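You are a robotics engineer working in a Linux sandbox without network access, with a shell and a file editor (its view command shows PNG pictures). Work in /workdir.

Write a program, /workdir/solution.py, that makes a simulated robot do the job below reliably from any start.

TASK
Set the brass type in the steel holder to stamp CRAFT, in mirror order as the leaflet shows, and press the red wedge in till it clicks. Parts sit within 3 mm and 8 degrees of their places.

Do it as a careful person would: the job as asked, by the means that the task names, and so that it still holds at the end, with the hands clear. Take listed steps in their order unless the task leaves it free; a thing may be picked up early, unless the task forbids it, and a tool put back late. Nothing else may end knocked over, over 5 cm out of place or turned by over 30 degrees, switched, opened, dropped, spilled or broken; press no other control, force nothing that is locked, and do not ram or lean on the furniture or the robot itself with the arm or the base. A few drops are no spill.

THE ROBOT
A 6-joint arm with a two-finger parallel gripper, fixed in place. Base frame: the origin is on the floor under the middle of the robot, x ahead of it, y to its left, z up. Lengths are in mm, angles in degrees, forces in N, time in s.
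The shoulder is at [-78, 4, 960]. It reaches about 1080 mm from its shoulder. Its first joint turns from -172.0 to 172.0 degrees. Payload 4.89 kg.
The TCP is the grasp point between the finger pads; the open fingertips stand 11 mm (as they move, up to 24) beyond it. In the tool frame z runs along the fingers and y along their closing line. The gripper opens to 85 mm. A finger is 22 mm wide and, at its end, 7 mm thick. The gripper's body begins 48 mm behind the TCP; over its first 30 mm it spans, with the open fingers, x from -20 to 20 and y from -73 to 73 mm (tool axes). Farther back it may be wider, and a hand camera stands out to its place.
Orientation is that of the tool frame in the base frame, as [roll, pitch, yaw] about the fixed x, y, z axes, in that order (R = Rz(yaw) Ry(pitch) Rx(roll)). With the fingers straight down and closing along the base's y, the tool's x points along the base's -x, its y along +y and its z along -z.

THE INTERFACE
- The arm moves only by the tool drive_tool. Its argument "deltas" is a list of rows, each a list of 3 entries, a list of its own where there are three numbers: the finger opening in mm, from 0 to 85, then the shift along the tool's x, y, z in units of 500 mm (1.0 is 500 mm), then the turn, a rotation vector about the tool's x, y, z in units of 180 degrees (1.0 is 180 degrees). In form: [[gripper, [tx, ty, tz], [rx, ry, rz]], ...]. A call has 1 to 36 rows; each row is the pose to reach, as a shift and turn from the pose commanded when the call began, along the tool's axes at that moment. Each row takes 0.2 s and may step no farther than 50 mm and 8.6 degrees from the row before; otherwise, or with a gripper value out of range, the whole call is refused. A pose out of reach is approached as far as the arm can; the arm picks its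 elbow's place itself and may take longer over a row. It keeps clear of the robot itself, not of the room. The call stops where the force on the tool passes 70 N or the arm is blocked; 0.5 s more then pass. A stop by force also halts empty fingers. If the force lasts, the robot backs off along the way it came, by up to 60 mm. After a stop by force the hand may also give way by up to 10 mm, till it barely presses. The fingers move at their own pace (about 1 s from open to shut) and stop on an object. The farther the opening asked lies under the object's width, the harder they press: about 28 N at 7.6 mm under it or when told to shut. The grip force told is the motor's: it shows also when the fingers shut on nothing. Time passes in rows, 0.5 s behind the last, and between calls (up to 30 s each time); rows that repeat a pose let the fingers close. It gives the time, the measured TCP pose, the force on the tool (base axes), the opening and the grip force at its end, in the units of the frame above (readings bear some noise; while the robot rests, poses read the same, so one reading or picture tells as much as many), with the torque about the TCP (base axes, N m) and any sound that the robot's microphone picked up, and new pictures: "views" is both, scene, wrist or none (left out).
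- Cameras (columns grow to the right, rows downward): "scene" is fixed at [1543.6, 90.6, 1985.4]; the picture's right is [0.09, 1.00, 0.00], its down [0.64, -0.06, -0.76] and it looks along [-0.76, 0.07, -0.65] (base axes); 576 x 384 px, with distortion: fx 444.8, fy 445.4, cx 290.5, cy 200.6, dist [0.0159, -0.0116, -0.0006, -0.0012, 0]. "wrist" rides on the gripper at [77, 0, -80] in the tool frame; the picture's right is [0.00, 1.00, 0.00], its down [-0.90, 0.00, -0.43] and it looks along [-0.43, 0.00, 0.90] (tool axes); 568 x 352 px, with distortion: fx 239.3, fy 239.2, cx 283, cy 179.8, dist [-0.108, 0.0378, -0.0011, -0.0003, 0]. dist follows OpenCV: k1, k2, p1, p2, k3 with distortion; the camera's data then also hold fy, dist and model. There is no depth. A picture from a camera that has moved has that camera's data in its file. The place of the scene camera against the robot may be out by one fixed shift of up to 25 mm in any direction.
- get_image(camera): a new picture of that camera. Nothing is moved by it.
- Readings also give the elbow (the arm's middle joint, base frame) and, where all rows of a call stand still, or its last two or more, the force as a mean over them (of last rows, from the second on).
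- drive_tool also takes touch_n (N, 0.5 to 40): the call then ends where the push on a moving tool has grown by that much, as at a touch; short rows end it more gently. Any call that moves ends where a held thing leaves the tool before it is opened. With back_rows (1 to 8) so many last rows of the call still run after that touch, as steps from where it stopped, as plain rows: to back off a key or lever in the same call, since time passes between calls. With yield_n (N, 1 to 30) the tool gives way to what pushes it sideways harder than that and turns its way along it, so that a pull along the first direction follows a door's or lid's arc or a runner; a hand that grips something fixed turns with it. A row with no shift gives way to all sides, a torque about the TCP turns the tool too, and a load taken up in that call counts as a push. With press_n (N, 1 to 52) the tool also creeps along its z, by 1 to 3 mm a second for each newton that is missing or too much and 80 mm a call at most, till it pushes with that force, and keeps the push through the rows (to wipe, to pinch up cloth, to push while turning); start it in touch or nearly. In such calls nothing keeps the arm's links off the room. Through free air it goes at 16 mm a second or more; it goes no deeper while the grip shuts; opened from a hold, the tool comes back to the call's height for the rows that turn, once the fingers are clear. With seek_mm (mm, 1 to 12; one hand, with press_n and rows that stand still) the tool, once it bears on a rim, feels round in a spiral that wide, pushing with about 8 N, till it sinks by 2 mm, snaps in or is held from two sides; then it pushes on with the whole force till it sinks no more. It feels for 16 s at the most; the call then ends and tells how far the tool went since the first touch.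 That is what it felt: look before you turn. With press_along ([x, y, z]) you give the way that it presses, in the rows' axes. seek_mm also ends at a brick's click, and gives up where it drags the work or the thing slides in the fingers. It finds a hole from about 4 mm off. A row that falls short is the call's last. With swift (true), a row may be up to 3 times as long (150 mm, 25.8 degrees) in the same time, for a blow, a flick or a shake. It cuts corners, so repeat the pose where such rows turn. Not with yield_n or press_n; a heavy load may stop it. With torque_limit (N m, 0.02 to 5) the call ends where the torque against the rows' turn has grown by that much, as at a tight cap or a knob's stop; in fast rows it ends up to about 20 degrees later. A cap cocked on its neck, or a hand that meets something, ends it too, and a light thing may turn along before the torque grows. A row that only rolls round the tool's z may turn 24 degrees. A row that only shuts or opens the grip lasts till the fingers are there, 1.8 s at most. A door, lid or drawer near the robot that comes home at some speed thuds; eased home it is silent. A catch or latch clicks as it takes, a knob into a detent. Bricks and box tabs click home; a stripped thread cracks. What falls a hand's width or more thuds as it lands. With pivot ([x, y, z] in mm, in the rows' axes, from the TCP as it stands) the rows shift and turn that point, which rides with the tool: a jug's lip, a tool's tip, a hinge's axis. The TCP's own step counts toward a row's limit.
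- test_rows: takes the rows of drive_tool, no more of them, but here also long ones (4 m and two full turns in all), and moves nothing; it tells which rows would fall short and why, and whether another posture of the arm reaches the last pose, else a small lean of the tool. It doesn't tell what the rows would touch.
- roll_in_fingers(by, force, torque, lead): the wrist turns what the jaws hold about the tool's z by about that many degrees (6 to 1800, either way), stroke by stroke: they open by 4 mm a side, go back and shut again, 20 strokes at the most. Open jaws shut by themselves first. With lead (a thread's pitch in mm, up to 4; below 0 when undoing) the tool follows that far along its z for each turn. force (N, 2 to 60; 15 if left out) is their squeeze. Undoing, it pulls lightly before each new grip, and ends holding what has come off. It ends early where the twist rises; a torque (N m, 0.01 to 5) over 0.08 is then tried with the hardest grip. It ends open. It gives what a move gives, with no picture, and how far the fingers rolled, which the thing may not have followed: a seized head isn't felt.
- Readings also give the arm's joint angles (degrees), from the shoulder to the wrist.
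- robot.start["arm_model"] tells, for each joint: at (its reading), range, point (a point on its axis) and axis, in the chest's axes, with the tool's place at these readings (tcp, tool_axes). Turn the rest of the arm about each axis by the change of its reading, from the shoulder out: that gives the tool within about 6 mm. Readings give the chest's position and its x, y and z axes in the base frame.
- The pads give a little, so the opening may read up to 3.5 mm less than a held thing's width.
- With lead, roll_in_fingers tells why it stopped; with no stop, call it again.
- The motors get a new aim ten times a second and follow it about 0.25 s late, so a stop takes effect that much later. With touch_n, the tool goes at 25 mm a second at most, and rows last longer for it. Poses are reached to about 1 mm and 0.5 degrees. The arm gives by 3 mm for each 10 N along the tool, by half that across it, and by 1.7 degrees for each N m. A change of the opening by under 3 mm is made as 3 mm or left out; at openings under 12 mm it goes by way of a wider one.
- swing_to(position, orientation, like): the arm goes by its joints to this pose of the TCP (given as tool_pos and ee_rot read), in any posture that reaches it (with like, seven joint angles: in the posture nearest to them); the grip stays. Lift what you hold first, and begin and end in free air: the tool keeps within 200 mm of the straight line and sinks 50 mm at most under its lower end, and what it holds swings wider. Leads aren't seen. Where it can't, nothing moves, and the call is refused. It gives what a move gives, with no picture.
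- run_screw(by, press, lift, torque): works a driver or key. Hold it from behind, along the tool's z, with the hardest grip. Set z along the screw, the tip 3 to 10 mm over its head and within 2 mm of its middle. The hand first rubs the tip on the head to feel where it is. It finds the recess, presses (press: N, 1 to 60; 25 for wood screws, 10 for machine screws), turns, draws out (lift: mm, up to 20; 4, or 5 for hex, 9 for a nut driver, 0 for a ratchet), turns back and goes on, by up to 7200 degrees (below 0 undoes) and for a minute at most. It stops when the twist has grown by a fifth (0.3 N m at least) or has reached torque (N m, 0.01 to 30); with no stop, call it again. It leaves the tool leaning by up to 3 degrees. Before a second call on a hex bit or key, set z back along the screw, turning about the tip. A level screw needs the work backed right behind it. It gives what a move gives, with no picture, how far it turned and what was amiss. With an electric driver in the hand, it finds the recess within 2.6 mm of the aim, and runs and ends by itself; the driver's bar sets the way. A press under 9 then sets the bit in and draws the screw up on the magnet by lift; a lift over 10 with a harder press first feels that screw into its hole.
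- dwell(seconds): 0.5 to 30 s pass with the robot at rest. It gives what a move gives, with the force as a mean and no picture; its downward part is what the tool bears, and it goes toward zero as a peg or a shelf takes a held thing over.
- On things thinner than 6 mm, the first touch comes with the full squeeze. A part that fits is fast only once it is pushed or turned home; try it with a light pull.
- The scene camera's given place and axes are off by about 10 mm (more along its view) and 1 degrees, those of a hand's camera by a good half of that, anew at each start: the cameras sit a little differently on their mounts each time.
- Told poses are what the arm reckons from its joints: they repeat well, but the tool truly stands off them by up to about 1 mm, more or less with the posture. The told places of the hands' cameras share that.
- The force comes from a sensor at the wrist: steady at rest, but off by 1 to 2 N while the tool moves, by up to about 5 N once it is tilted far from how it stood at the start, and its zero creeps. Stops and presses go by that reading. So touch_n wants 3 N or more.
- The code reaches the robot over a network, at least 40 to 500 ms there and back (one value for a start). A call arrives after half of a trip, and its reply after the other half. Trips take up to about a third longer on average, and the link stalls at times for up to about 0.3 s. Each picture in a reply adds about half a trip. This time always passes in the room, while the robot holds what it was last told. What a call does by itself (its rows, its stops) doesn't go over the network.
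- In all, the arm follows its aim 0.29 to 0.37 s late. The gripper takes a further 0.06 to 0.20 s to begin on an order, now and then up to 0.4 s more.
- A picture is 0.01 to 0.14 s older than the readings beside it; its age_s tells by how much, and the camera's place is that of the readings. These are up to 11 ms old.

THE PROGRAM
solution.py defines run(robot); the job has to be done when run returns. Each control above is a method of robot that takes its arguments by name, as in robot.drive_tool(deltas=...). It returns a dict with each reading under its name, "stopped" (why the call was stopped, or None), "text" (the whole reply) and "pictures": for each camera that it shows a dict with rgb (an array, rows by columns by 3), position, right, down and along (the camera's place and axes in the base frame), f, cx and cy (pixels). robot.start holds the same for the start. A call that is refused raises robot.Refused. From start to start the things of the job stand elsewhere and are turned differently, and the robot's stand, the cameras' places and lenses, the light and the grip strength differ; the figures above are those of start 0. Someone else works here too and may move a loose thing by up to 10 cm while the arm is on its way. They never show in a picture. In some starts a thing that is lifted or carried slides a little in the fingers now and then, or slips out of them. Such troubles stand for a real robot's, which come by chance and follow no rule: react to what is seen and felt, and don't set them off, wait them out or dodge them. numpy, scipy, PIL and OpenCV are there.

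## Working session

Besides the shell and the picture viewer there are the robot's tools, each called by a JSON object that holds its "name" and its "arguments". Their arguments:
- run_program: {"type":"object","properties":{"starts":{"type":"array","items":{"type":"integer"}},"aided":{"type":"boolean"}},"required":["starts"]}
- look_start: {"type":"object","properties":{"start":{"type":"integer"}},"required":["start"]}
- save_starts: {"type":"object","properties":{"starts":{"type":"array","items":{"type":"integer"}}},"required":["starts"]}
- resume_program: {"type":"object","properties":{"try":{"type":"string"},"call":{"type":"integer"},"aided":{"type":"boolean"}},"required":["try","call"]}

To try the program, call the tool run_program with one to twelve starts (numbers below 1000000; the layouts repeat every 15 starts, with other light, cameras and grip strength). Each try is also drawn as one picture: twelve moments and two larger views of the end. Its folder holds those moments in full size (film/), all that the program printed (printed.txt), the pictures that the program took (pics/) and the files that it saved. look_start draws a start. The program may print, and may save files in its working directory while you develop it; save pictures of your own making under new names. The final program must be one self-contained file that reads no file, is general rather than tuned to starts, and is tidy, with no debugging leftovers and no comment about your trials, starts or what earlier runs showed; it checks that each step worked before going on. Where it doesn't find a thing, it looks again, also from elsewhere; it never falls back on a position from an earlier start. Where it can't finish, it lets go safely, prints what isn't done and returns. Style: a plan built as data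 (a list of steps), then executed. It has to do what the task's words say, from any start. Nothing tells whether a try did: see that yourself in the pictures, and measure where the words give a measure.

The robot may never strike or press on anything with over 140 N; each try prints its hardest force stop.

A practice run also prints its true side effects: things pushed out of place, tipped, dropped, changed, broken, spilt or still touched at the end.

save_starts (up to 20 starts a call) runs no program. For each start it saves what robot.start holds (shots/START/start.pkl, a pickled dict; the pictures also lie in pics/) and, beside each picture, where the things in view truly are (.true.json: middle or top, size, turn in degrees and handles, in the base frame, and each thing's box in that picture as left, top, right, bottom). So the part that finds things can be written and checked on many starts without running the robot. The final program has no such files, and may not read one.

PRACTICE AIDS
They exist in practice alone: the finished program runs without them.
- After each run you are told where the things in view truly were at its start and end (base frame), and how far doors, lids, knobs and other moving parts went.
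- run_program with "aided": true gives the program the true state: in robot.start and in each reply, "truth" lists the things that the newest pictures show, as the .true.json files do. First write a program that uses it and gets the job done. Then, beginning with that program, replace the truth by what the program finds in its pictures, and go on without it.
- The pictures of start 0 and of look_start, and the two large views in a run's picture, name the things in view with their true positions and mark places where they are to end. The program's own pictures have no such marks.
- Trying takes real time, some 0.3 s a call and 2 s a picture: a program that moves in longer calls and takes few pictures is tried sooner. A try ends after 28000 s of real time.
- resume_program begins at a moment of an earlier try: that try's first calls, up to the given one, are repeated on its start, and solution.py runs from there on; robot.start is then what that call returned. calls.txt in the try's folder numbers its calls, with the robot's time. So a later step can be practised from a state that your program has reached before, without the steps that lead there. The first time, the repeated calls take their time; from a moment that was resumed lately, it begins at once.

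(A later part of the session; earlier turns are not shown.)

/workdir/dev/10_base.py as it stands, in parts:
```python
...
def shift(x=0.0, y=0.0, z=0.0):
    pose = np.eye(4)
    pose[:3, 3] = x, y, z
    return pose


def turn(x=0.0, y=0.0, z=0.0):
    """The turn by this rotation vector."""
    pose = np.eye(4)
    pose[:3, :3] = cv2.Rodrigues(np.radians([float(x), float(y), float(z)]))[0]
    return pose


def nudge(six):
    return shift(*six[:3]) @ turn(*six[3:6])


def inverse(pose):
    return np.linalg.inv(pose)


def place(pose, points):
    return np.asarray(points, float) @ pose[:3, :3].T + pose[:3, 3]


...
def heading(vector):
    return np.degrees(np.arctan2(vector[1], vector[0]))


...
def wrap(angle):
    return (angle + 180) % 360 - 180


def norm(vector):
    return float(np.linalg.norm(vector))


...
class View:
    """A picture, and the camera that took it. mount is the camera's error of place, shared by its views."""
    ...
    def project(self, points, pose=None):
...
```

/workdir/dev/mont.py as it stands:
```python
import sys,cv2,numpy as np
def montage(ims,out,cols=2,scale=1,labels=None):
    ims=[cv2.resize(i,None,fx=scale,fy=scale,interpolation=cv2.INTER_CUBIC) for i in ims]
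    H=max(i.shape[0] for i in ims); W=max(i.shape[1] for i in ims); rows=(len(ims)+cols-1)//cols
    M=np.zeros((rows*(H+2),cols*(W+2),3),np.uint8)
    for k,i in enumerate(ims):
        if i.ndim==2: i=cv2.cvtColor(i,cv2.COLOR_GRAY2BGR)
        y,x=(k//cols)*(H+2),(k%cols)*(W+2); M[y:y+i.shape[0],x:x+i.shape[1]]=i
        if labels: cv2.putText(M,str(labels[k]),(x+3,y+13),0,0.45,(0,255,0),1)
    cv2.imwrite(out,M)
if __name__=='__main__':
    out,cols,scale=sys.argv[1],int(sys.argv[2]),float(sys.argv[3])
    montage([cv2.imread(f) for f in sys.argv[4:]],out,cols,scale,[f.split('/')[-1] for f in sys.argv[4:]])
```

{"name": "run_program", "arguments": {"starts": [0,4,5,6,7,8,9,10,11,12,13,14], "aided": true}}

```text
start 0: the program ran to its end; ended at 108 s after 78 calls; force stops 0; side effects: none; picture: runs/006_start0/film.png
truly, at the start (base frame, mm): type holder middle [551.0, 744.0, 752.0], turned -71.0 degrees; letter c type middle [367.0, 589.0, 752.0], turned -153.0 degrees; letter r type middle [268.0, 589.0, 752.0], turned -178.0 degrees; letter a type middle [336.0, 688.0, 752.0], turned 26.0 degrees; letter f type middle [448.0, 625.0, 752.0], turned -33.0 degrees; letter t type middle [373.0, 852.0, 752.0], turned 147.0 degrees; locking wedge middle [393.0, 784.0, 748.0], turned 153.0 degrees; letter e type middle [222.0, 715.0, 762.0], turned 0.0 degrees
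truly, at the end (base frame, mm): type holder middle [551.0, 744.0, 752.0], turned -71.0 degrees; letter c type middle [367.0, 589.0, 752.0], turned -153.0 degrees; letter a type middle [336.0, 688.0, 752.0], turned 26.0 degrees; letter f type middle [448.0, 625.0, 752.0], turned -33.0 degrees; letter t type middle [373.0, 852.0, 752.0], turned 147.0 degrees; locking wedge middle [393.0, 784.0, 748.0], turned 153.0 degrees; type board middle [245.0, 740.0, 747.0], turned 0.0 degrees; letter g type middle [222.0, 765.0, 762.0], turned -180.0 degrees; letter e type middle [222.0, 715.0, 762.0], turned 0.0 degrees; leaflet middle [476.0, 1014.0, 873.0], turned 7.0 degrees; cracked strap middle [744.0, 964.0, 746.0], turned 8.0 degrees

start 4: the program ran to its end; ended at 102 s after 77 calls; force stops 0; side effects: none; picture: runs/006_start4/film.png
truly, at the start (base frame, mm): type holder middle [367.0, 844.0, 752.0], turned 102.0 degrees; letter c type middle [468.0, 811.0, 752.0], turned -126.0 degrees; letter r type middle [188.0, 635.0, 752.0], turned -126.0 degrees; letter a type middle [332.0, 741.0, 752.0], turned 28.0 degrees; letter f type middle [371.0, 636.0, 752.0], turned -153.0 degrees; letter t type middle [275.0, 804.0, 752.0], turned 97.0 degrees; locking wedge middle [400.0, 706.0, 748.0], turned -90.0 degrees; letter e type middle [172.0, 765.0, 762.0], turned 0.0 degrees; type board middle [195.0, 790.0, 747.0], turned 0.0 degrees; letter g type middle [172.0, 815.0, 762.0], turned -180.0 degrees; letter j type middle [218.0, 865.0, 762.0], turned 0.0 degrees
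truly, at the end (base frame, mm): type holder middle [367.0, 844.0, 752.0], turned 102.0 degrees; letter c type middle [468.0, 811.0, 752.0], turned -126.0 degrees; letter r type middle [188.0, 635.0, 752.0], turned -126.0 degrees; letter a type middle [332.0, 741.0, 752.0], turned 28.0 degrees; letter f type middle [371.0, 636.0, 752.0], turned -153.0 degrees; letter t type middle [275.0, 804.0, 752.0], turned 97.0 degrees; locking wedge middle [400.0, 706.0, 748.0], turned -90.0 degrees; type board middle [195.0, 790.0, 747.0], turned 0.0 degrees; letter e type middle [172.0, 765.0, 762.0], turned 0.0 degrees; letter j type middle [218.0, 865.0, 762.0], turned 0.0 degrees; letter g type middle [172.0, 815.0, 762.0], turned -180.0 degrees; leaflet middle [390.0, 1053.0, 873.0], turned -5.0 degrees; cracked strap middle [694.0, 1014.0, 746.0], turned 8.0 degrees

start 5: the program ran to its end; ended at 107 s after 79 calls; force stops 0; side effects: none; picture: runs/006_start5/film.png
truly, at the start (base frame, mm): type holder middle [862.0, -250.0, 752.0], turned 86.0 degrees; letter c type middle [932.0, -361.0, 752.0], turned 118.0 degrees; letter r type middle [781.0, -358.0, 752.0], turned -22.0 degrees; letter a type middle [662.0, -225.0, 752.0], turned 11.0 degrees; letter f type middle [941.0, -21.0, 752.0], turned 148.0 degrees; letter t type middle [740.0, -300.0, 752.0], turned -127.0 degrees; locking wedge middle [746.0, -233.0, 748.0], turned -89.0 degrees
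truly, at the end (base frame, mm): type holder middle [862.0, -250.0, 752.0], turned 86.0 degrees; letter c type middle [932.0, -361.0, 752.0], turned 118.0 degrees; letter r type middle [781.0, -358.0, 752.0], turned -22.0 degrees; letter a type middle [662.0, -225.0, 752.0], turned 11.0 degrees; letter f type middle [941.0, -21.0, 752.0], turned 148.0 degrees; letter t type middle [740.0, -300.0, 752.0], turned -127.0 degrees; locking wedge middle [746.0, -233.0, 748.0], turned -89.0 degrees; type board middle [840.0, -95.0, 747.0], turned -90.0 degrees; letter e type middle [815.0, -72.0, 762.0], turned -90.0 degrees; letter g type middle [865.0, -72.0, 762.0], turned 90.0 degrees; letter j type middle [915.0, -118.0, 762.0], turned -90.0 degrees; leaflet middle [1075.0, -259.0, 873.0], turned -88.0 degrees

start 6: the program ran to its end; ended at 130 s after 78 calls; force stops 0; side effects: none; picture: runs/006_start6/film.png
truly, at the start (base frame, mm): type holder middle [385.0, 774.0, 752.0], turned -169.0 degrees; letter c type middle [269.0, 710.0, 752.0], turned -73.0 degrees; letter r type middle [357.0, 666.0, 752.0], turned -132.0 degrees; letter a type middle [139.0, 868.0, 752.0], turned -10.0 degrees; letter f type middle [405.0, 691.0, 752.0], turned 94.0 degrees; letter t type middle [304.0, 615.0, 752.0], turned -165.0 degrees; locking wedge middle [541.0, 694.0, 748.0], turned 63.0 degrees; letter e type middle [172.0, 715.0, 762.0], turned 0.0 degrees; letter g type middle [172.0, 765.0, 762.0], turned -180.0 degrees; type board middle [195.0, 740.0, 747.0], turned 0.0 degrees
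truly, at the end (base frame, mm): type holder middle [385.0, 774.0, 752.0], turned -169.0 degrees; letter f type middle [405.0, 691.0, 752.0], turned 94.0 degrees; letter t type middle [304.0, 615.0, 752.0], turned -165.0 degrees; locking wedge middle [541.0, 694.0, 748.0], turned 63.0 degrees; cracked strap middle [694.0, 964.0, 746.0], turned 8.0 degrees; leaflet middle [385.0, 1003.0, 873.0], turned -5.0 degrees; scrap tray middle [800.0, 960.0, 752.0], turned 0.0 degrees; letter e type middle [172.0, 715.0, 762.0], turned 0.0 degrees

start 7: the program ran to its end; ended at 113 s after 78 calls; force stops 0; side effects: none; picture: runs/006_start7/film.png
truly, at the start (base frame, mm): type holder middle [896.0, -369.0, 752.0], turned 66.0 degrees; letter c type middle [709.0, -250.0, 752.0], turned -143.0 degrees; letter r type middle [818.0, -15.0, 752.0], turned -151.0 degrees; letter a type middle [964.0, -122.0, 752.0], turned 102.0 degrees; letter f type middle [714.0, -202.0, 752.0], turned 154.0 degrees; letter t type middle [879.0, -204.0, 752.0], turned 166.0 degrees; locking wedge middle [817.0, -193.0, 748.0], turned -8.0 degrees
truly, at the end (base frame, mm): type holder middle [896.0, -369.0, 752.0], turned 66.0 degrees; letter c type middle [709.0, -250.0, 752.0], turned -143.0 degrees; letter a type middle [964.0, -122.0, 752.0], turned 102.0 degrees; letter f type middle [714.0, -202.0, 752.0], turned 154.0 degrees; letter t type middle [879.0, -204.0, 752.0], turned 166.0 degrees; locking wedge middle [817.0, -193.0, 748.0], turned -8.0 degrees; type board middle [840.0, -95.0, 747.0], turned -90.0 degrees; leaflet middle [1144.0, -275.0, 873.0], turned -87.0 degrees

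start 8: the program ran to its end; ended at 128 s after 79 calls; force stops 0; side effects: none; picture: runs/006_start8/film.png
truly, at the start (base frame, mm): type holder middle [876.0, -365.0, 752.0], turned -121.0 degrees; letter c type middle [918.0, -244.0, 752.0], turned -34.0 degrees; letter r type middle [673.0, -84.0, 752.0], turned 92.0 degrees; letter a type middle [692.0, -142.0, 752.0], turned -93.0 degrees; letter f type middle [777.0, -333.0, 752.0], turned -74.0 degrees; letter t type middle [667.0, -265.0, 752.0], turned -117.0 degrees; locking wedge middle [834.0, -235.0, 748.0], turned -63.0 degrees
truly, at the end (base frame, mm): type holder middle [876.0, -365.0, 752.0], turned -121.0 degrees; letter c type middle [918.0, -244.0, 752.0], turned -34.0 degrees; letter r type middle [673.0, -84.0, 752.0], turned 92.0 degrees; letter a type middle [692.0, -142.0, 752.0], turned -93.0 degrees; letter f type middle [777.0, -333.0, 752.0], turned -74.0 degrees; letter t type middle [667.0, -265.0, 752.0], turned -117.0 degrees; locking wedge middle [834.0, -235.0, 748.0], turned -63.0 degrees; letter j type middle [915.0, -118.0, 762.0], turned -90.0 degrees; type board middle [840.0, -95.0, 747.0], turned -90.0 degrees; letter g type middle [865.0, -72.0, 762.0], turned 90.0 degrees; letter e type middle [815.0, -72.0, 762.0], turned -90.0 degrees; leaflet middle [1117.0, -257.0, 873.0], turned -105.0 degrees; cracked strap middle [1064.0, -594.0, 746.0], turned -82.0 degrees

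start 9: the program ran to its end; ended at 116 s after 79 calls; force stops 0; side effects: none; picture: runs/006_start9/film.png
truly, at the start (base frame, mm): type holder middle [875.0, -337.0, 752.0], turned -91.0 degrees; letter c type middle [851.0, -233.0, 752.0], turned -92.0 degrees; letter r type middle [703.0, -81.0, 752.0], turned -72.0 degrees; letter a type middle [791.0, -411.0, 752.0], turned -177.0 degrees; letter f type middle [684.0, -269.0, 752.0], turned 28.0 degrees; letter t type middle [787.0, -272.0, 752.0], turned 39.0 degrees; locking wedge middle [703.0, -187.0, 748.0], turned -2.0 degrees; letter e type middle [815.0, -72.0, 762.0], turned -90.0 degrees; type board middle [840.0, -95.0, 747.0], turned -90.0 degrees; letter g type middle [865.0, -72.0, 762.0], turned 90.0 degrees
truly, at the end (base frame, mm): type holder middle [875.0, -337.0, 752.0], turned -91.0 degrees; letter c type middle [851.0, -233.0, 752.0], turned -92.0 degrees; letter a type middle [791.0, -411.0, 752.0], turned -177.0 degrees; letter f type middle [684.0, -269.0, 752.0], turned 28.0 degrees; letter t type middle [787.0, -272.0, 752.0], turned 39.0 degrees; locking wedge middle [703.0, -187.0, 748.0], turned -2.0 degrees; type board middle [840.0, -95.0, 747.0], turned -90.0 degrees; letter g type middle [865.0, -72.0, 762.0], turned 90.0 degrees; letter j type middle [915.0, -118.0, 762.0], turned -90.0 degrees; leaflet middle [1103.0, -247.0, 873.0], turned -92.0 degrees

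start 10: the program ran to its end; ended at 118 s after 78 calls; force stops 0; side effects: none; picture: runs/006_start10/film.png
truly, at the start (base frame, mm): type holder middle [410.0, 785.0, 752.0], turned -89.0 degrees; letter c type middle [213.0, 587.0, 752.0], turned 75.0 degrees; letter r type middle [524.0, 655.0, 752.0], turned 29.0 degrees; letter a type middle [383.0, 616.0, 752.0], turned -56.0 degrees; letter f type middle [229.0, 904.0, 752.0], turned 81.0 degrees; letter t type middle [331.0, 772.0, 752.0], turned 21.0 degrees; locking wedge middle [306.0, 574.0, 748.0], turned 32.0 degrees; letter e type middle [222.0, 715.0, 762.0], turned 0.0 degrees; type board middle [245.0, 740.0, 747.0], turned 0.0 degrees; letter g type middle [222.0, 765.0, 762.0], turned -180.0 degrees; letter j type middle [268.0, 815.0, 762.0], turned 0.0 degrees
truly, at the end (base frame, mm): type holder middle [410.0, 785.0, 752.0], turned -89.0 degrees; letter r type middle [524.0, 655.0, 752.0], turned 29.0 degrees; letter a type middle [383.0, 616.0, 752.0], turned -56.0 degrees; letter f type middle [229.0, 904.0, 752.0], turned 81.0 degrees; letter t type middle [331.0, 772.0, 752.0], turned 21.0 degrees; locking wedge middle [306.0, 574.0, 748.0], turned 32.0 degrees; letter e type middle [222.0, 715.0, 762.0], turned 0.0 degrees; type board middle [245.0, 740.0, 747.0], turned 0.0 degrees; letter g type middle [222.0, 765.0, 762.0], turned -180.0 degrees; letter j type middle [268.0, 815.0, 762.0], turned 0.0 degrees

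start 11: the program ran to its end; ended at 110 s after 79 calls; force stops 0; side effects: none; picture: runs/006_start11/film.png
truly, at the start (base frame, mm): type holder middle [419.0, 825.0, 752.0], turned -11.0 degrees; letter c type middle [432.0, 897.0, 752.0], turned 120.0 degrees; letter r type middle [422.0, 635.0, 752.0], turned -176.0 degrees; letter a type middle [218.0, 912.0, 752.0], turned 71.0 degrees; letter f type middle [367.0, 737.0, 752.0], turned -129.0 degrees; letter t type middle [355.0, 667.0, 752.0], turned -93.0 degrees; locking wedge middle [460.0, 715.0, 748.0], turned -139.0 degrees
truly, at the end (base frame, mm): type holder middle [419.0, 825.0, 752.0], turned -11.0 degrees; letter c type middle [432.0, 897.0, 752.0], turned 120.0 degrees; letter r type middle [422.0, 635.0, 752.0], turned -176.0 degrees; letter a type middle [218.0, 912.0, 752.0], turned 71.0 degrees; letter f type middle [367.0, 737.0, 752.0], turned -129.0 degrees; letter t type middle [355.0, 667.0, 752.0], turned -93.0 degrees; locking wedge middle [460.0, 715.0, 748.0], turned -139.0 degrees; type board middle [230.0, 793.0, 747.0], turned -4.0 degrees; letter j type middle [257.0, 867.0, 762.0], turned -4.0 degrees; letter g type middle [208.0, 820.0, 762.0], turned 176.0 degrees; leaflet middle [444.0, 1066.0, 873.0], turned -5.0 degrees; cracked strap middle [744.0, 1014.0, 746.0], turned 8.0 degrees

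start 12: the program ran to its end; ended at 102 s after 77 calls; force stops 0; side effects: none; picture: runs/006_start12/film.png
truly, at the start (base frame, mm): type holder middle [835.0, -408.0, 752.0], turned 2.0 degrees; letter c type middle [700.0, -366.0, 752.0], turned 75.0 degrees; letter r type middle [795.0, -297.0, 752.0], turned 69.0 degrees; letter a type middle [695.0, -112.0, 752.0], turned -157.0 degrees; letter f type middle [802.0, -251.0, 752.0], turned -20.0 degrees; letter t type middle [846.0, -342.0, 752.0], turned -57.0 degrees; locking wedge middle [952.0, -343.0, 748.0], turned 129.0 degrees
truly, at the end (base frame, mm): type holder middle [835.0, -408.0, 752.0], turned 2.0 degrees; letter c type middle [700.0, -366.0, 752.0], turned 75.0 degrees; letter r type middle [795.0, -297.0, 752.0], turned 69.0 degrees; letter a type middle [695.0, -112.0, 752.0], turned -157.0 degrees; letter f type middle [802.0, -251.0, 752.0], turned -20.0 degrees; letter t type middle [846.0, -342.0, 752.0], turned -57.0 degrees; locking wedge middle [952.0, -343.0, 748.0], turned 129.0 degrees; leaflet middle [1106.0, -330.0, 873.0], turned -92.0 degrees; letter j type middle [915.0, -168.0, 762.0], turned -90.0 degrees; type board middle [840.0, -145.0, 747.0], turned -90.0 degrees; letter g type middle [865.0, -122.0, 762.0], turned 90.0 degrees; letter e type middle [815.0, -122.0, 762.0], turned -90.0 degrees; cracked strap middle [1064.0, -644.0, 746.0], turned -82.0 degrees; scrap tray middle [1060.0, -750.0, 752.0], turned -90.0 degrees

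start 13: the program ran to its end; ended at 99 s after 77 calls; force stops 0; side effects: none; picture: runs/006_start13/film.png
truly, at the start (base frame, mm): type holder middle [422.0, 622.0, 752.0], turned 94.0 degrees; letter c type middle [316.0, 571.0, 752.0], turned -117.0 degrees; letter r type middle [358.0, 701.0, 752.0], turned 92.0 degrees; letter a type middle [250.0, 802.0, 752.0], turned 85.0 degrees; letter f type middle [356.0, 755.0, 752.0], turned 52.0 degrees; letter t type middle [298.0, 827.0, 752.0], turned -163.0 degrees; locking wedge middle [119.0, 827.0, 748.0], turned 158.0 degrees; letter e type middle [122.0, 665.0, 762.0], turned 0.0 degrees; type board middle [145.0, 690.0, 747.0], turned 0.0 degrees; letter g type middle [122.0, 715.0, 762.0], turned -180.0 degrees; letter j type middle [168.0, 765.0, 762.0], turned 0.0 degrees
truly, at the end (base frame, mm): type holder middle [422.0, 622.0, 752.0], turned 94.0 degrees; letter c type middle [316.0, 571.0, 752.0], turned -117.0 degrees; letter r type middle [358.0, 701.0, 752.0], turned 92.0 degrees; letter a type middle [250.0, 802.0, 752.0], turned 85.0 degrees; letter f type middle [356.0, 755.0, 752.0], turned 52.0 degrees; letter t type middle [298.0, 827.0, 752.0], turned -163.0 degrees; locking wedge middle [119.0, 827.0, 748.0], turned 158.0 degrees; letter j type middle [168.0, 765.0, 762.0], turned 0.0 degrees; letter g type middle [122.0, 715.0, 762.0], turned -180.0 degrees; type board middle [145.0, 690.0, 747.0], turned 0.0 degrees; letter e type middle [122.0, 665.0, 762.0], turned 0.0 degrees; leaflet middle [321.0, 986.0, 873.0], turned -7.0 degrees

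start 14: the program ran to its end; ended at 126 s after 78 calls; force stops 0; side effects: none; picture: runs/006_start14/film.png
truly, at the start (base frame, mm): type holder middle [270.0, 797.0, 752.0], turned -83.0 degrees; letter c type middle [279.0, 927.0, 752.0], turned -146.0 degrees; letter r type middle [375.0, 770.0, 752.0], turned -58.0 degrees; letter a type middle [163.0, 648.0, 752.0], turned 39.0 degrees; letter f type middle [295.0, 657.0, 752.0], turned 111.0 degrees; letter t type middle [251.0, 631.0, 752.0], turned 111.0 degrees; locking wedge middle [379.0, 835.0, 748.0], turned -42.0 degrees
truly, at the end (base frame, mm): type holder middle [270.0, 797.0, 752.0], turned -83.0 degrees; letter c type middle [279.0, 927.0, 752.0], turned -146.0 degrees; letter r type middle [375.0, 770.0, 752.0], turned -58.0 degrees; letter a type middle [163.0, 648.0, 752.0], turned 39.0 degrees; letter f type middle [295.0, 657.0, 752.0], turned 111.0 degrees; letter t type middle [251.0, 631.0, 752.0], turned 111.0 degrees; locking wedge middle [379.0, 835.0, 748.0], turned -42.0 degrees; letter j type middle [168.0, 865.0, 762.0], turned 0.0 degrees; leaflet middle [293.0, 1061.0, 873.0], turned -2.0 degrees; type board middle [145.0, 790.0, 747.0], turned 0.0 degrees; cracked strap middle [644.0, 1014.0, 746.0], turned 8.0 degrees; scrap tray middle [750.0, 1010.0, 752.0], turned 0.0 degrees
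```

```bash
cd /workdir; mkdir -p data; for s in $(seq 0 14); do cp runs/00[56]_start$s/log.pkl data/$s.pkl; done
cat > dev/learn.py <<'EOF'
import pickle,sys
sys.path.insert(0,'/workdir/dev')
from mont import montage
exec(open('/workdir/dev/10_base.py').read())
W=dict(C=18,R=19,A=20,F=13,T=16,E=14,G=22,J=12)
def arc(cx,cy,r,a0,a1): return [(cx+r*np.cos(a),cy+r*np.sin(a)) for a in np.radians(np.linspace(a0,a1,14))]
ST=dict(C=[arc(1,0,7.6,45,315)],R=[[(-6,-9),(-6,7.6),(0,7.6)],arc(0,3.3,4.3,90,-90)+[(-6,-1)],[(0,-1),(6.5,-9)]],A=[[(-8,-9),(0,8),(8,-9)],[(-5,-3),(5,-3)]],
 F=[[(-3.5,-9),(-3.5,7.6),(4.5,7.6)],[(-3.5,0),(4,0)]],T=[[(-6.5,7.6),(6.5,7.6)],[(0,7.6),(0,-9)]],E=[[(5,-7.6),(-4,-7.6),(-4,7.6),(5,7.6)],[(-4,0),(4.5,0)]],
 G=[arc(0,0,7.8,45,355)+[(1,-.5)]],J=[[(3,9),(3,-4)]+arc(-.5,-4.5,3.5,0,-150)])
S=10
def canvas(c):
    im=np.zeros((30*S,30*S),np.uint8)
    for s in ST[c]: cv2.polylines(im,[np.int32([((15-x)*S,(15-y)*S) for x,y in s])],False,255,27)
    return im.astype(np.float32)/255
TP={c:canvas(c) for c in W}
def grid(c,st=.5,m=.6):
    X,Y=np.meshgrid(np.arange(-W[c]/2+m,W[c]/2-m+.01,st),np.arange(-11+m,11-m+.01,st)); return np.c_[X.ravel(),Y.ravel(),0*X.ravel()]
def samp(im,uv): return ndimage.map_coordinates(im,[uv[...,1],uv[...,0]],order=1,mode='nearest')
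def nz(a): a=a-a.mean(-1,keepdims=True); return a/np.linalg.norm(a,axis=-1,keepdims=True)
def fit(v,c,P,search):
    g=np.sqrt(v.rgb[...,:2].mean(-1)); G=grid(c); sc=v.focal[0]/norm(P[:3,3]-v.eye)
    t=nz(samp(cv2.GaussianBlur(TP[c],(0,0),S*.7/sc),np.c_[(15+G[:,0])*S-.5,(15-G[:,1])*S-.5]))
    x0=np.zeros(3)
    if search:
        D=np.array([(x,y,0) for x in np.arange(-search,search+.1,1.) for y in np.arange(-search,search+.1,1.)])
        k=slice(None,None,5); sco=nz(samp(g,v.project(place(P,G[k][None]+D[:,None]))))@nz(t[k]); x0=D[sco.argmax()]
    f=lambda x:nz(samp(g,v.project(place(P@shift(x[0],x[1])@turn(z=x[2]),G))))-t
    r=least_squares(lambda x:f(x-10),x0+10,diff_step=.01,max_nfev=20); x=r.x-10
    return P@shift(x[0],x[1])@turn(z=x[2]),1-r.cost
def observe(s,mount,search):
    start,L=pickle.load(open(f'/workdir/data/{s}.pkl','rb')); out=[]
    for i,(name,o,rep) in enumerate(L):
        if name=='survey': continue
        v=View(o['pictures']['wrist'],mount)
        for t in o['truth']:
            if not t['name'].startswith('letter'): continue
            c=t['name'][7].upper(); P=shift(*t['centre'][:2],t['foot_top_z'][1])@turn(z=t['yaw']); uv=v.project(P[:3,3]); d=v.eye-P[:3,3]
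            if norm(d)>240 or d[2]/norm(d)<.7 or not(30<uv[0]<540 and 25<uv[1]<(205 if abs(uv[0]-283)>60 else 290)): continue
            Q,sc=fit(v,c,P,search)
            if sc>.6: out.append(dict(v=v,c=c,P=P,Q=Q,sc=sc,uv=v.project(Q[:3,3]),name=name))
    return out
if __name__=='__main__':
  mounts={s:np.zeros(6) for s in range(15)}
  for it in range(3):
    acc={c:[] for c in W}
    for s in range(15):
        ob=observe(s,mounts[s],12 if it==0 else 2)
        f=lambda m:np.concatenate([(o['v'].project(o['P'][:3,3],o['v'].told@nudge(m))-o['uv']) for o in ob]+[m/[10,10,10,1,1,1]])
        r=least_squares(f,mounts[s].copy(),loss='soft_l1'); 
        if it==2: print(s,len(ob),r.x.round(2),np.sqrt(np.mean(r.fun**2)).round(2),np.mean([o['sc'] for o in ob]).round(2))
        if it:
          for o in ob:
            if o['sc']<.7 or norm(o['v'].eye-o['P'][:3,3])>(190 if o['c'] in 'CRAFT' else 240): continue
            X,Y=np.meshgrid((np.arange(30*S)+.5)/S-15,15-(np.arange(30*S)+.5)/S); uv=o['v'].project(place(o['Q'],np.stack([X,Y,0*X],-1))).astype(np.float32)
            im=cv2.remap(o['v'].rgb[...,:2].mean(-1),uv[...,0],uv[...,1],cv2.INTER_CUBIC); core=im[(abs(X)<W[o['c']]/2-1)&(abs(Y)<10)]
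            lo,hi=np.percentile(core,[15,88]); acc[o['c']].append((np.clip((im-lo)/(hi-lo),-.2,1.3),(inverse(o['P'])@o['Q'])[:2,3],wrap(heading((inverse(o['P'])@o['Q'])[:3,0]))))
        mounts[s][:]=r.x
    if it:
        AV={c:np.mean([a[0] for a in acc[c]],0) for c in W}
        for c in W:
            print(c,len(acc[c]),np.median([a[1] for a in acc[c]],0).round(2),np.median([a[2] for a in acc[c]]).round(2))
        pickle.dump((AV,mounts,{c:(np.median([a[1] for a in acc[c]],0),np.median([a[2] for a in acc[c]])) for c in W}),open('/workdir/data/learn.pkl','wb'))
        X,Y=np.meshgrid((np.arange(30*S)+.5)/S-15,15-(np.arange(30*S)+.5)/S)
        for c in W: TP[c]=((AV[c]>.5)&(abs(X)<W[c]/2-.3)&(abs(Y)<10.3)).astype(np.float32)
  montage([np.uint8(np.clip(AV[c]*200+20,0,255)) for c in W],'/workdir/pics/m.png',4,1.3)
EOF
time python3 dev/learn.py; python3 -c "
import pickle
s,L=pickle.load(open('data/11.pkl','rb')); p=None
for l in L:
    for t in l[1]['truth']:
        if t['name']=='type board' and t['centre']!=p: p=t['centre']; print(l[0],p,l[2]['tool_pos'])
"
```

```text
C 34 [-0.3   0.02] -0.04
R 21 [-0.02  0.75] -0.8
A 44 [-0.03 -0.25] -0.11
F 50 [0.39 0.24] 0.34
T 59 [0.22 0.33] 0.16
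E 16 [0.39 0.09] -0.03
G 14 [-0.1   0.07] -0.72
J 26 [-0.4   0.58] 0.01
0 29 [ 4.21  6.39  5.69 -0.42  0.59 -0.69] 1.3 0.91
1 31 [ 2.67 -4.25 -4.38  0.16  0.54 -0.44] 0.57 0.92
2 29 [-1.96  2.02 -4.53 -0.38  0.02  0.06] 0.48 0.93
3 24 [-0.88  1.49 -1.92  0.01 -0.2  -0.16] 0.59 0.92
4 30 [ 0.45 -0.95  2.34 -0.74 -0.07 -0.06] 0.76 0.9
5 27 [-0.56 -4.35  5.74 -0.4   0.33 -0.15] 0.46 0.93
6 40 [-4.91 -1.38  5.15 -0.35  0.17 -0.04] 0.8 0.92
7 30 [-0.18 -5.58 -1.21  0.19  0.99 -0.14] 0.65 0.95
8 28 [ 3.52  4.54  7.34  0.16 -0.2   0.44] 0.98 0.92
9 29 [-0.97  4.43 -4.5  -0.79 -0.45  0.1 ] 0.45 0.91
10 22 [ -1.64  -0.24 -10.16   0.05   0.41  -0.38] 0.76 0.93
11 37 [-2.24  1.85 13.72  0.41 -0.04 -0.31] 1.83 0.92
12 38 [ 3.25  9.15 -6.3  -0.2   0.35 -0.1 ] 0.78 0.93
13 32 [ 4.95  1.96  6.44 -0.21 -0.    0.31] 0.59 0.9
14 42 [ 1.27  3.4   9.99 -0.43 -0.17  0.54] 1.72 0.92
C 34 [-0.24  0.04] -0.12
R 36 [0.07 0.52] -0.58
A 44 [-0.04 -0.31] -0.2
F 51 [0.29 0.39] 0.4
T 59 [0.28 0.39] 0.16
E 16 [ 0.44 -0.04] -0.41
G 14 [-0.18  0.18] -0.41
J 28 [-0.3   0.45] 1.12
survey [230.0, 793.0, 747.0] [527.9, 607.4, 998.7]
real	0m41.216s
user	0m37.318s
sys	0m2.127s
```

View /workdir/pics/m.png

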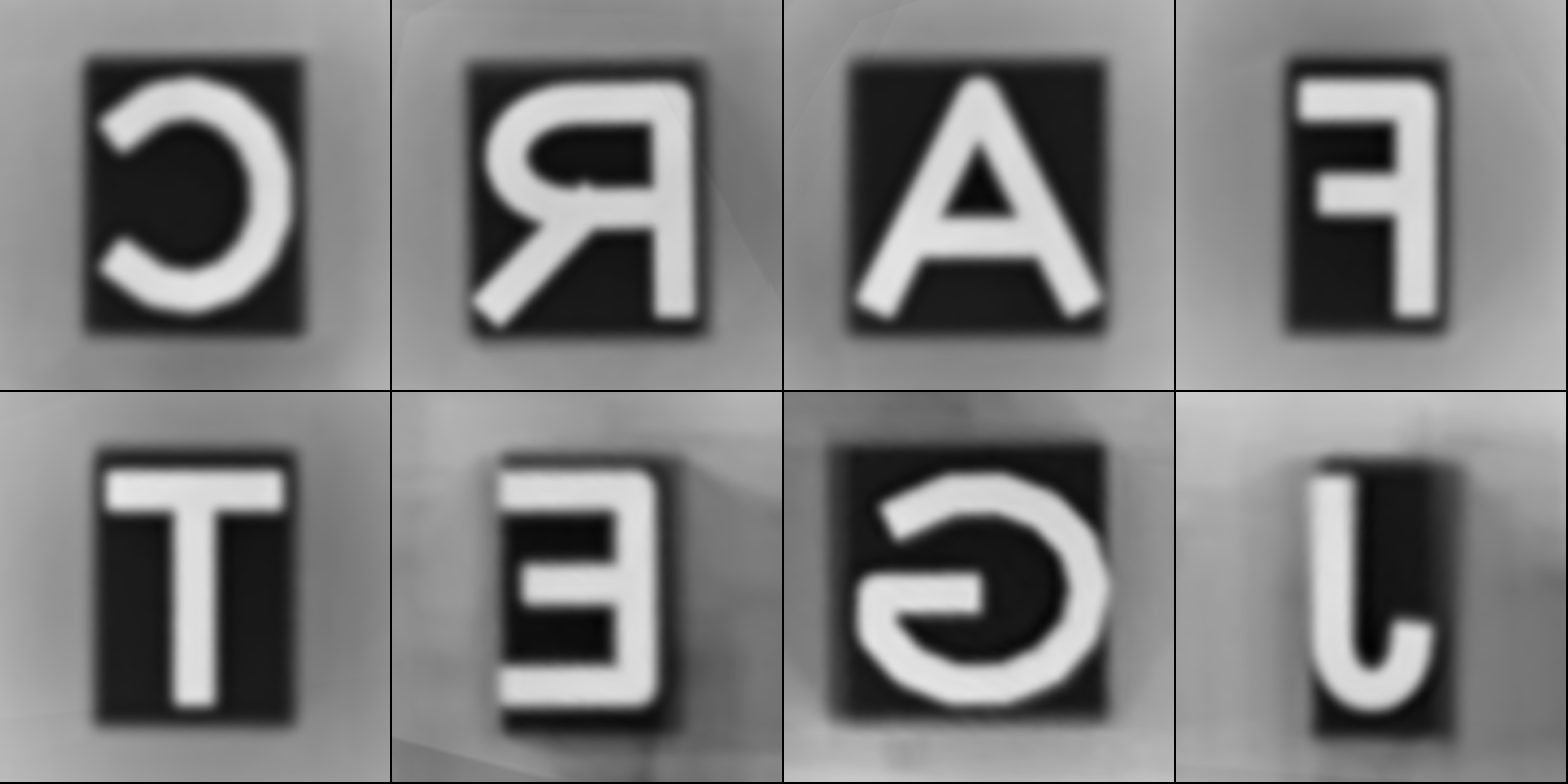

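```bash
cd /workdir; cat > dev/strokes.py <<'EOF'
import pickle,sys,cv2,numpy as np
from scipy.optimize import least_squares
from scipy.special import erf
sys.path.insert(0,'dev')
from mont import montage
AV,_,off=pickle.load(open('data/learn.pkl','rb'))
W=dict(C=18,R=19,A=20,F=13,T=16,E=14,G=22,J=12)
I=dict(C=[[(-6.4,4.6),(-3.3,7),(-.2,7.6),(2.6,6.6),(4.8,4.3),(6,1.5),(6,-1.5),(4.8,-4.3),(2.6,-6.6),(-.2,-7.6),(-3.3,-7),(-6.4,-4.6)]],
R=[[(6.7,-9.3),(6.7,7.1),(-1.5,7.1),(-4.5,6),(-6.2,4),(-6.2,1.8),(-4.5,0),(-1.5,-1),(6.7,-1)],[(.5,-1),(-7.7,-9)]],
A=[[(-8,-8.7),(0,7.6),(8,-8.7)],[(-5,-3.3),(5,-3.3)]],F=[[(3.7,-9.3),(3.7,7.3),(-5.3,7.3)],[(3.7,0),(-4,0)]],
T=[[(-6.8,7.3),(6.8,7.3)],[(0,7.3),(0,-9.3)]],E=[[(-6.5,7.3),(3.7,7.3),(3.7,-7.5),(-6.5,-7.5)],[(3.7,0),(-5,0)]],
G=[[(-6.6,4.7),(-2,7.2),(2,7.2),(6,5),(8.4,1.5),(8.4,-1.5),(6,-5.5),(2,-7.7),(-2,-7.7),(-5.5,-6.3),(-7.7,-3.5),(-7.7,-.6),(0,-.6)]],
J=[[(-2.7,8.3),(-2.7,-4),(-1.7,-7),(.3,-8),(2.2,-7),(3.3,-3)]])
X,Y=np.meshgrid((np.arange(300)+.5)/10-15,15-(np.arange(300)+.5)/10); X=X[::3,::3];Y=Y[::3,::3]
def sd(strokes,w):
    d=np.full(X.shape,99.)
    for s in strokes:
        for a,b in zip(s[:-1],s[1:]):
            L=np.linalg.norm(b-a);u=(b-a)/L; t=(X-a[0])*u[0]+(Y-a[1])*u[1]; n=-(X-a[0])*u[1]+(Y-a[1])*u[0]
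            d=np.minimum(d,np.maximum(abs(n)-w/2,abs(t-L/2)-L/2-.15))
        for p in s[1:-1]: d=np.minimum(d,np.hypot(X-p[0],Y-p[1])-w/2)
    return d
ims=[]
for c in W:
    A=AV[c][::3,::3]; lens=np.cumsum([len(s) for s in I[c]])[:-1]; x0=np.concatenate([np.ravel(s) for s in I[c]])
    def model(x):
        st=np.split(x[:-9].reshape(-1,2),lens); w,cx,cy,an,fw,fh,bg,lo,hi=x[-9:]
        U=(X-cx)*np.cos(an)+(Y-cy)*np.sin(an); V=-(X-cx)*np.sin(an)+(Y-cy)*np.cos(an)
        face=(.5-.5*erf((abs(U)-fw/2)/.9))*(.5-.5*erf((abs(V)-fh/2)/.9)); g=.5-.5*erf(sd(st,w)/.45)
        return (bg*(1-face)+lo*face)*(1-g)+hi*g
    m=(abs(X)<W[c]/2+2)&(abs(Y)<13)
    r=least_squares(lambda x:np.r_[(model(x)-A)[m],(x[:-9]-x0)*.3],np.r_[x0,3.2,0,0,0,W[c],22,.6,0,1],max_nfev=25)
    w,cx,cy,an,fw,fh=r.x[-9:-3]; print('#',c,r.x[-9:].round(2),'truth-off',off[c][0].round(2),round(off[c][1],2))
    if c in 'EGJ': cx,cy,an=-off[c][0][0],-off[c][0][1],0
    P=(r.x[:-9].reshape(-1,2)-[cx,cy])@np.array([[np.cos(an),-np.sin(an)],[np.sin(an),np.cos(an)]])
    print(c,[[tuple(float(v) for v in p.round(1)) for p in s] for s in np.split(P,lens)])
EOF
python3 dev/strokes.py
```

```text
# C [ 3.19 -0.05 -0.26 -0.   17.03 21.59  0.64  0.03  0.97] truth-off [-0.24  0.04] -0.12
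C [[(-6.4, 4.7), (-3.0, 7.3), (-0.1, 7.7), (2.6, 6.9), (4.7, 4.8), (5.9, 1.9), (5.9, -1.3), (4.8, -4.2), (2.7, -6.3), (-0.1, -7.2), (-3.0, -6.7), (-6.3, -4.3)]]
# R [ 3.160e+00  1.500e-01 -4.600e-01  1.000e-02  1.851e+01  2.121e+01
  6.000e-01  2.000e-02  9.400e-01] truth-off [0.07 0.52] -0.58
R [[(6.6, -8.8), (6.4, 7.5), (-2.0, 7.5), (-4.7, 6.5), (-6.2, 4.6), (-6.2, 2.4), (-5.0, 0.7), (-2.7, -0.5), (6.5, -0.6)], [(0.1, -0.3), (-8.0, -8.6)]]
# A [ 3.17 -0.18 -0.29 -0.   19.97 21.46  0.64  0.03  0.98] truth-off [-0.04 -0.31] -0.2
A [[(-7.9, -8.5), (0.1, 7.8), (8.4, -8.3)], [(-4.9, -3.0), (5.3, -2.9)]]
# F [ 3.200e+00 -3.600e-01  6.000e-02 -0.000e+00  1.262e+01  2.144e+01
  6.300e-01  2.000e-02  9.600e-01] truth-off [0.29 0.39] 0.4
F [[(3.8, -9.2), (3.8, 7.2), (-5.0, 7.2)], [(4.1, -0.0), (-3.6, -0.0)]]
# T [ 3.19  0.18 -0.03 -0.   15.67 21.41  0.62  0.03  0.98] truth-off [0.28 0.39] 0.16
T [[(-6.9, 7.4), (6.4, 7.4)], [(-0.3, 7.3), (-0.2, -8.9)]]
# E [ 3.160e+00  4.800e-01 -1.070e+00  2.000e-02  1.449e+01  2.195e+01
  6.100e-01  4.000e-02  9.600e-01] truth-off [ 0.44 -0.04] -0.41
E [[(-6.3, 7.4), (4.2, 7.4), (4.2, -7.6), (-6.1, -7.7)], [(4.1, 0.2), (-4.3, 0.2)]]
# G [ 3.1  -0.79  0.62  0.   21.48 21.73  0.64  0.03  0.98] truth-off [-0.18  0.18] -0.41
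G [[(-7.0, 5.1), (-2.3, 7.3), (1.6, 7.3), (5.4, 5.8), (8.0, 2.4), (8.2, -2.0), (5.6, -5.6), (1.9, -7.3), (-2.1, -7.4), (-5.6, -5.9), (-8.0, -3.3), (-8.0, -0.4), (-0.2, -0.3)]]
# J [ 3.160e+00  1.160e+00 -1.260e+00 -2.000e-02  1.133e+01  2.174e+01
  6.600e-01  4.000e-02  9.800e-01] truth-off [-0.3   0.45] 1.12
J [[(-3.3, 8.9), (-3.3, -4.7), (-1.9, -7.0), (0.2, -7.5), (2.2, -6.2), (3.1, -2.5)]]
```

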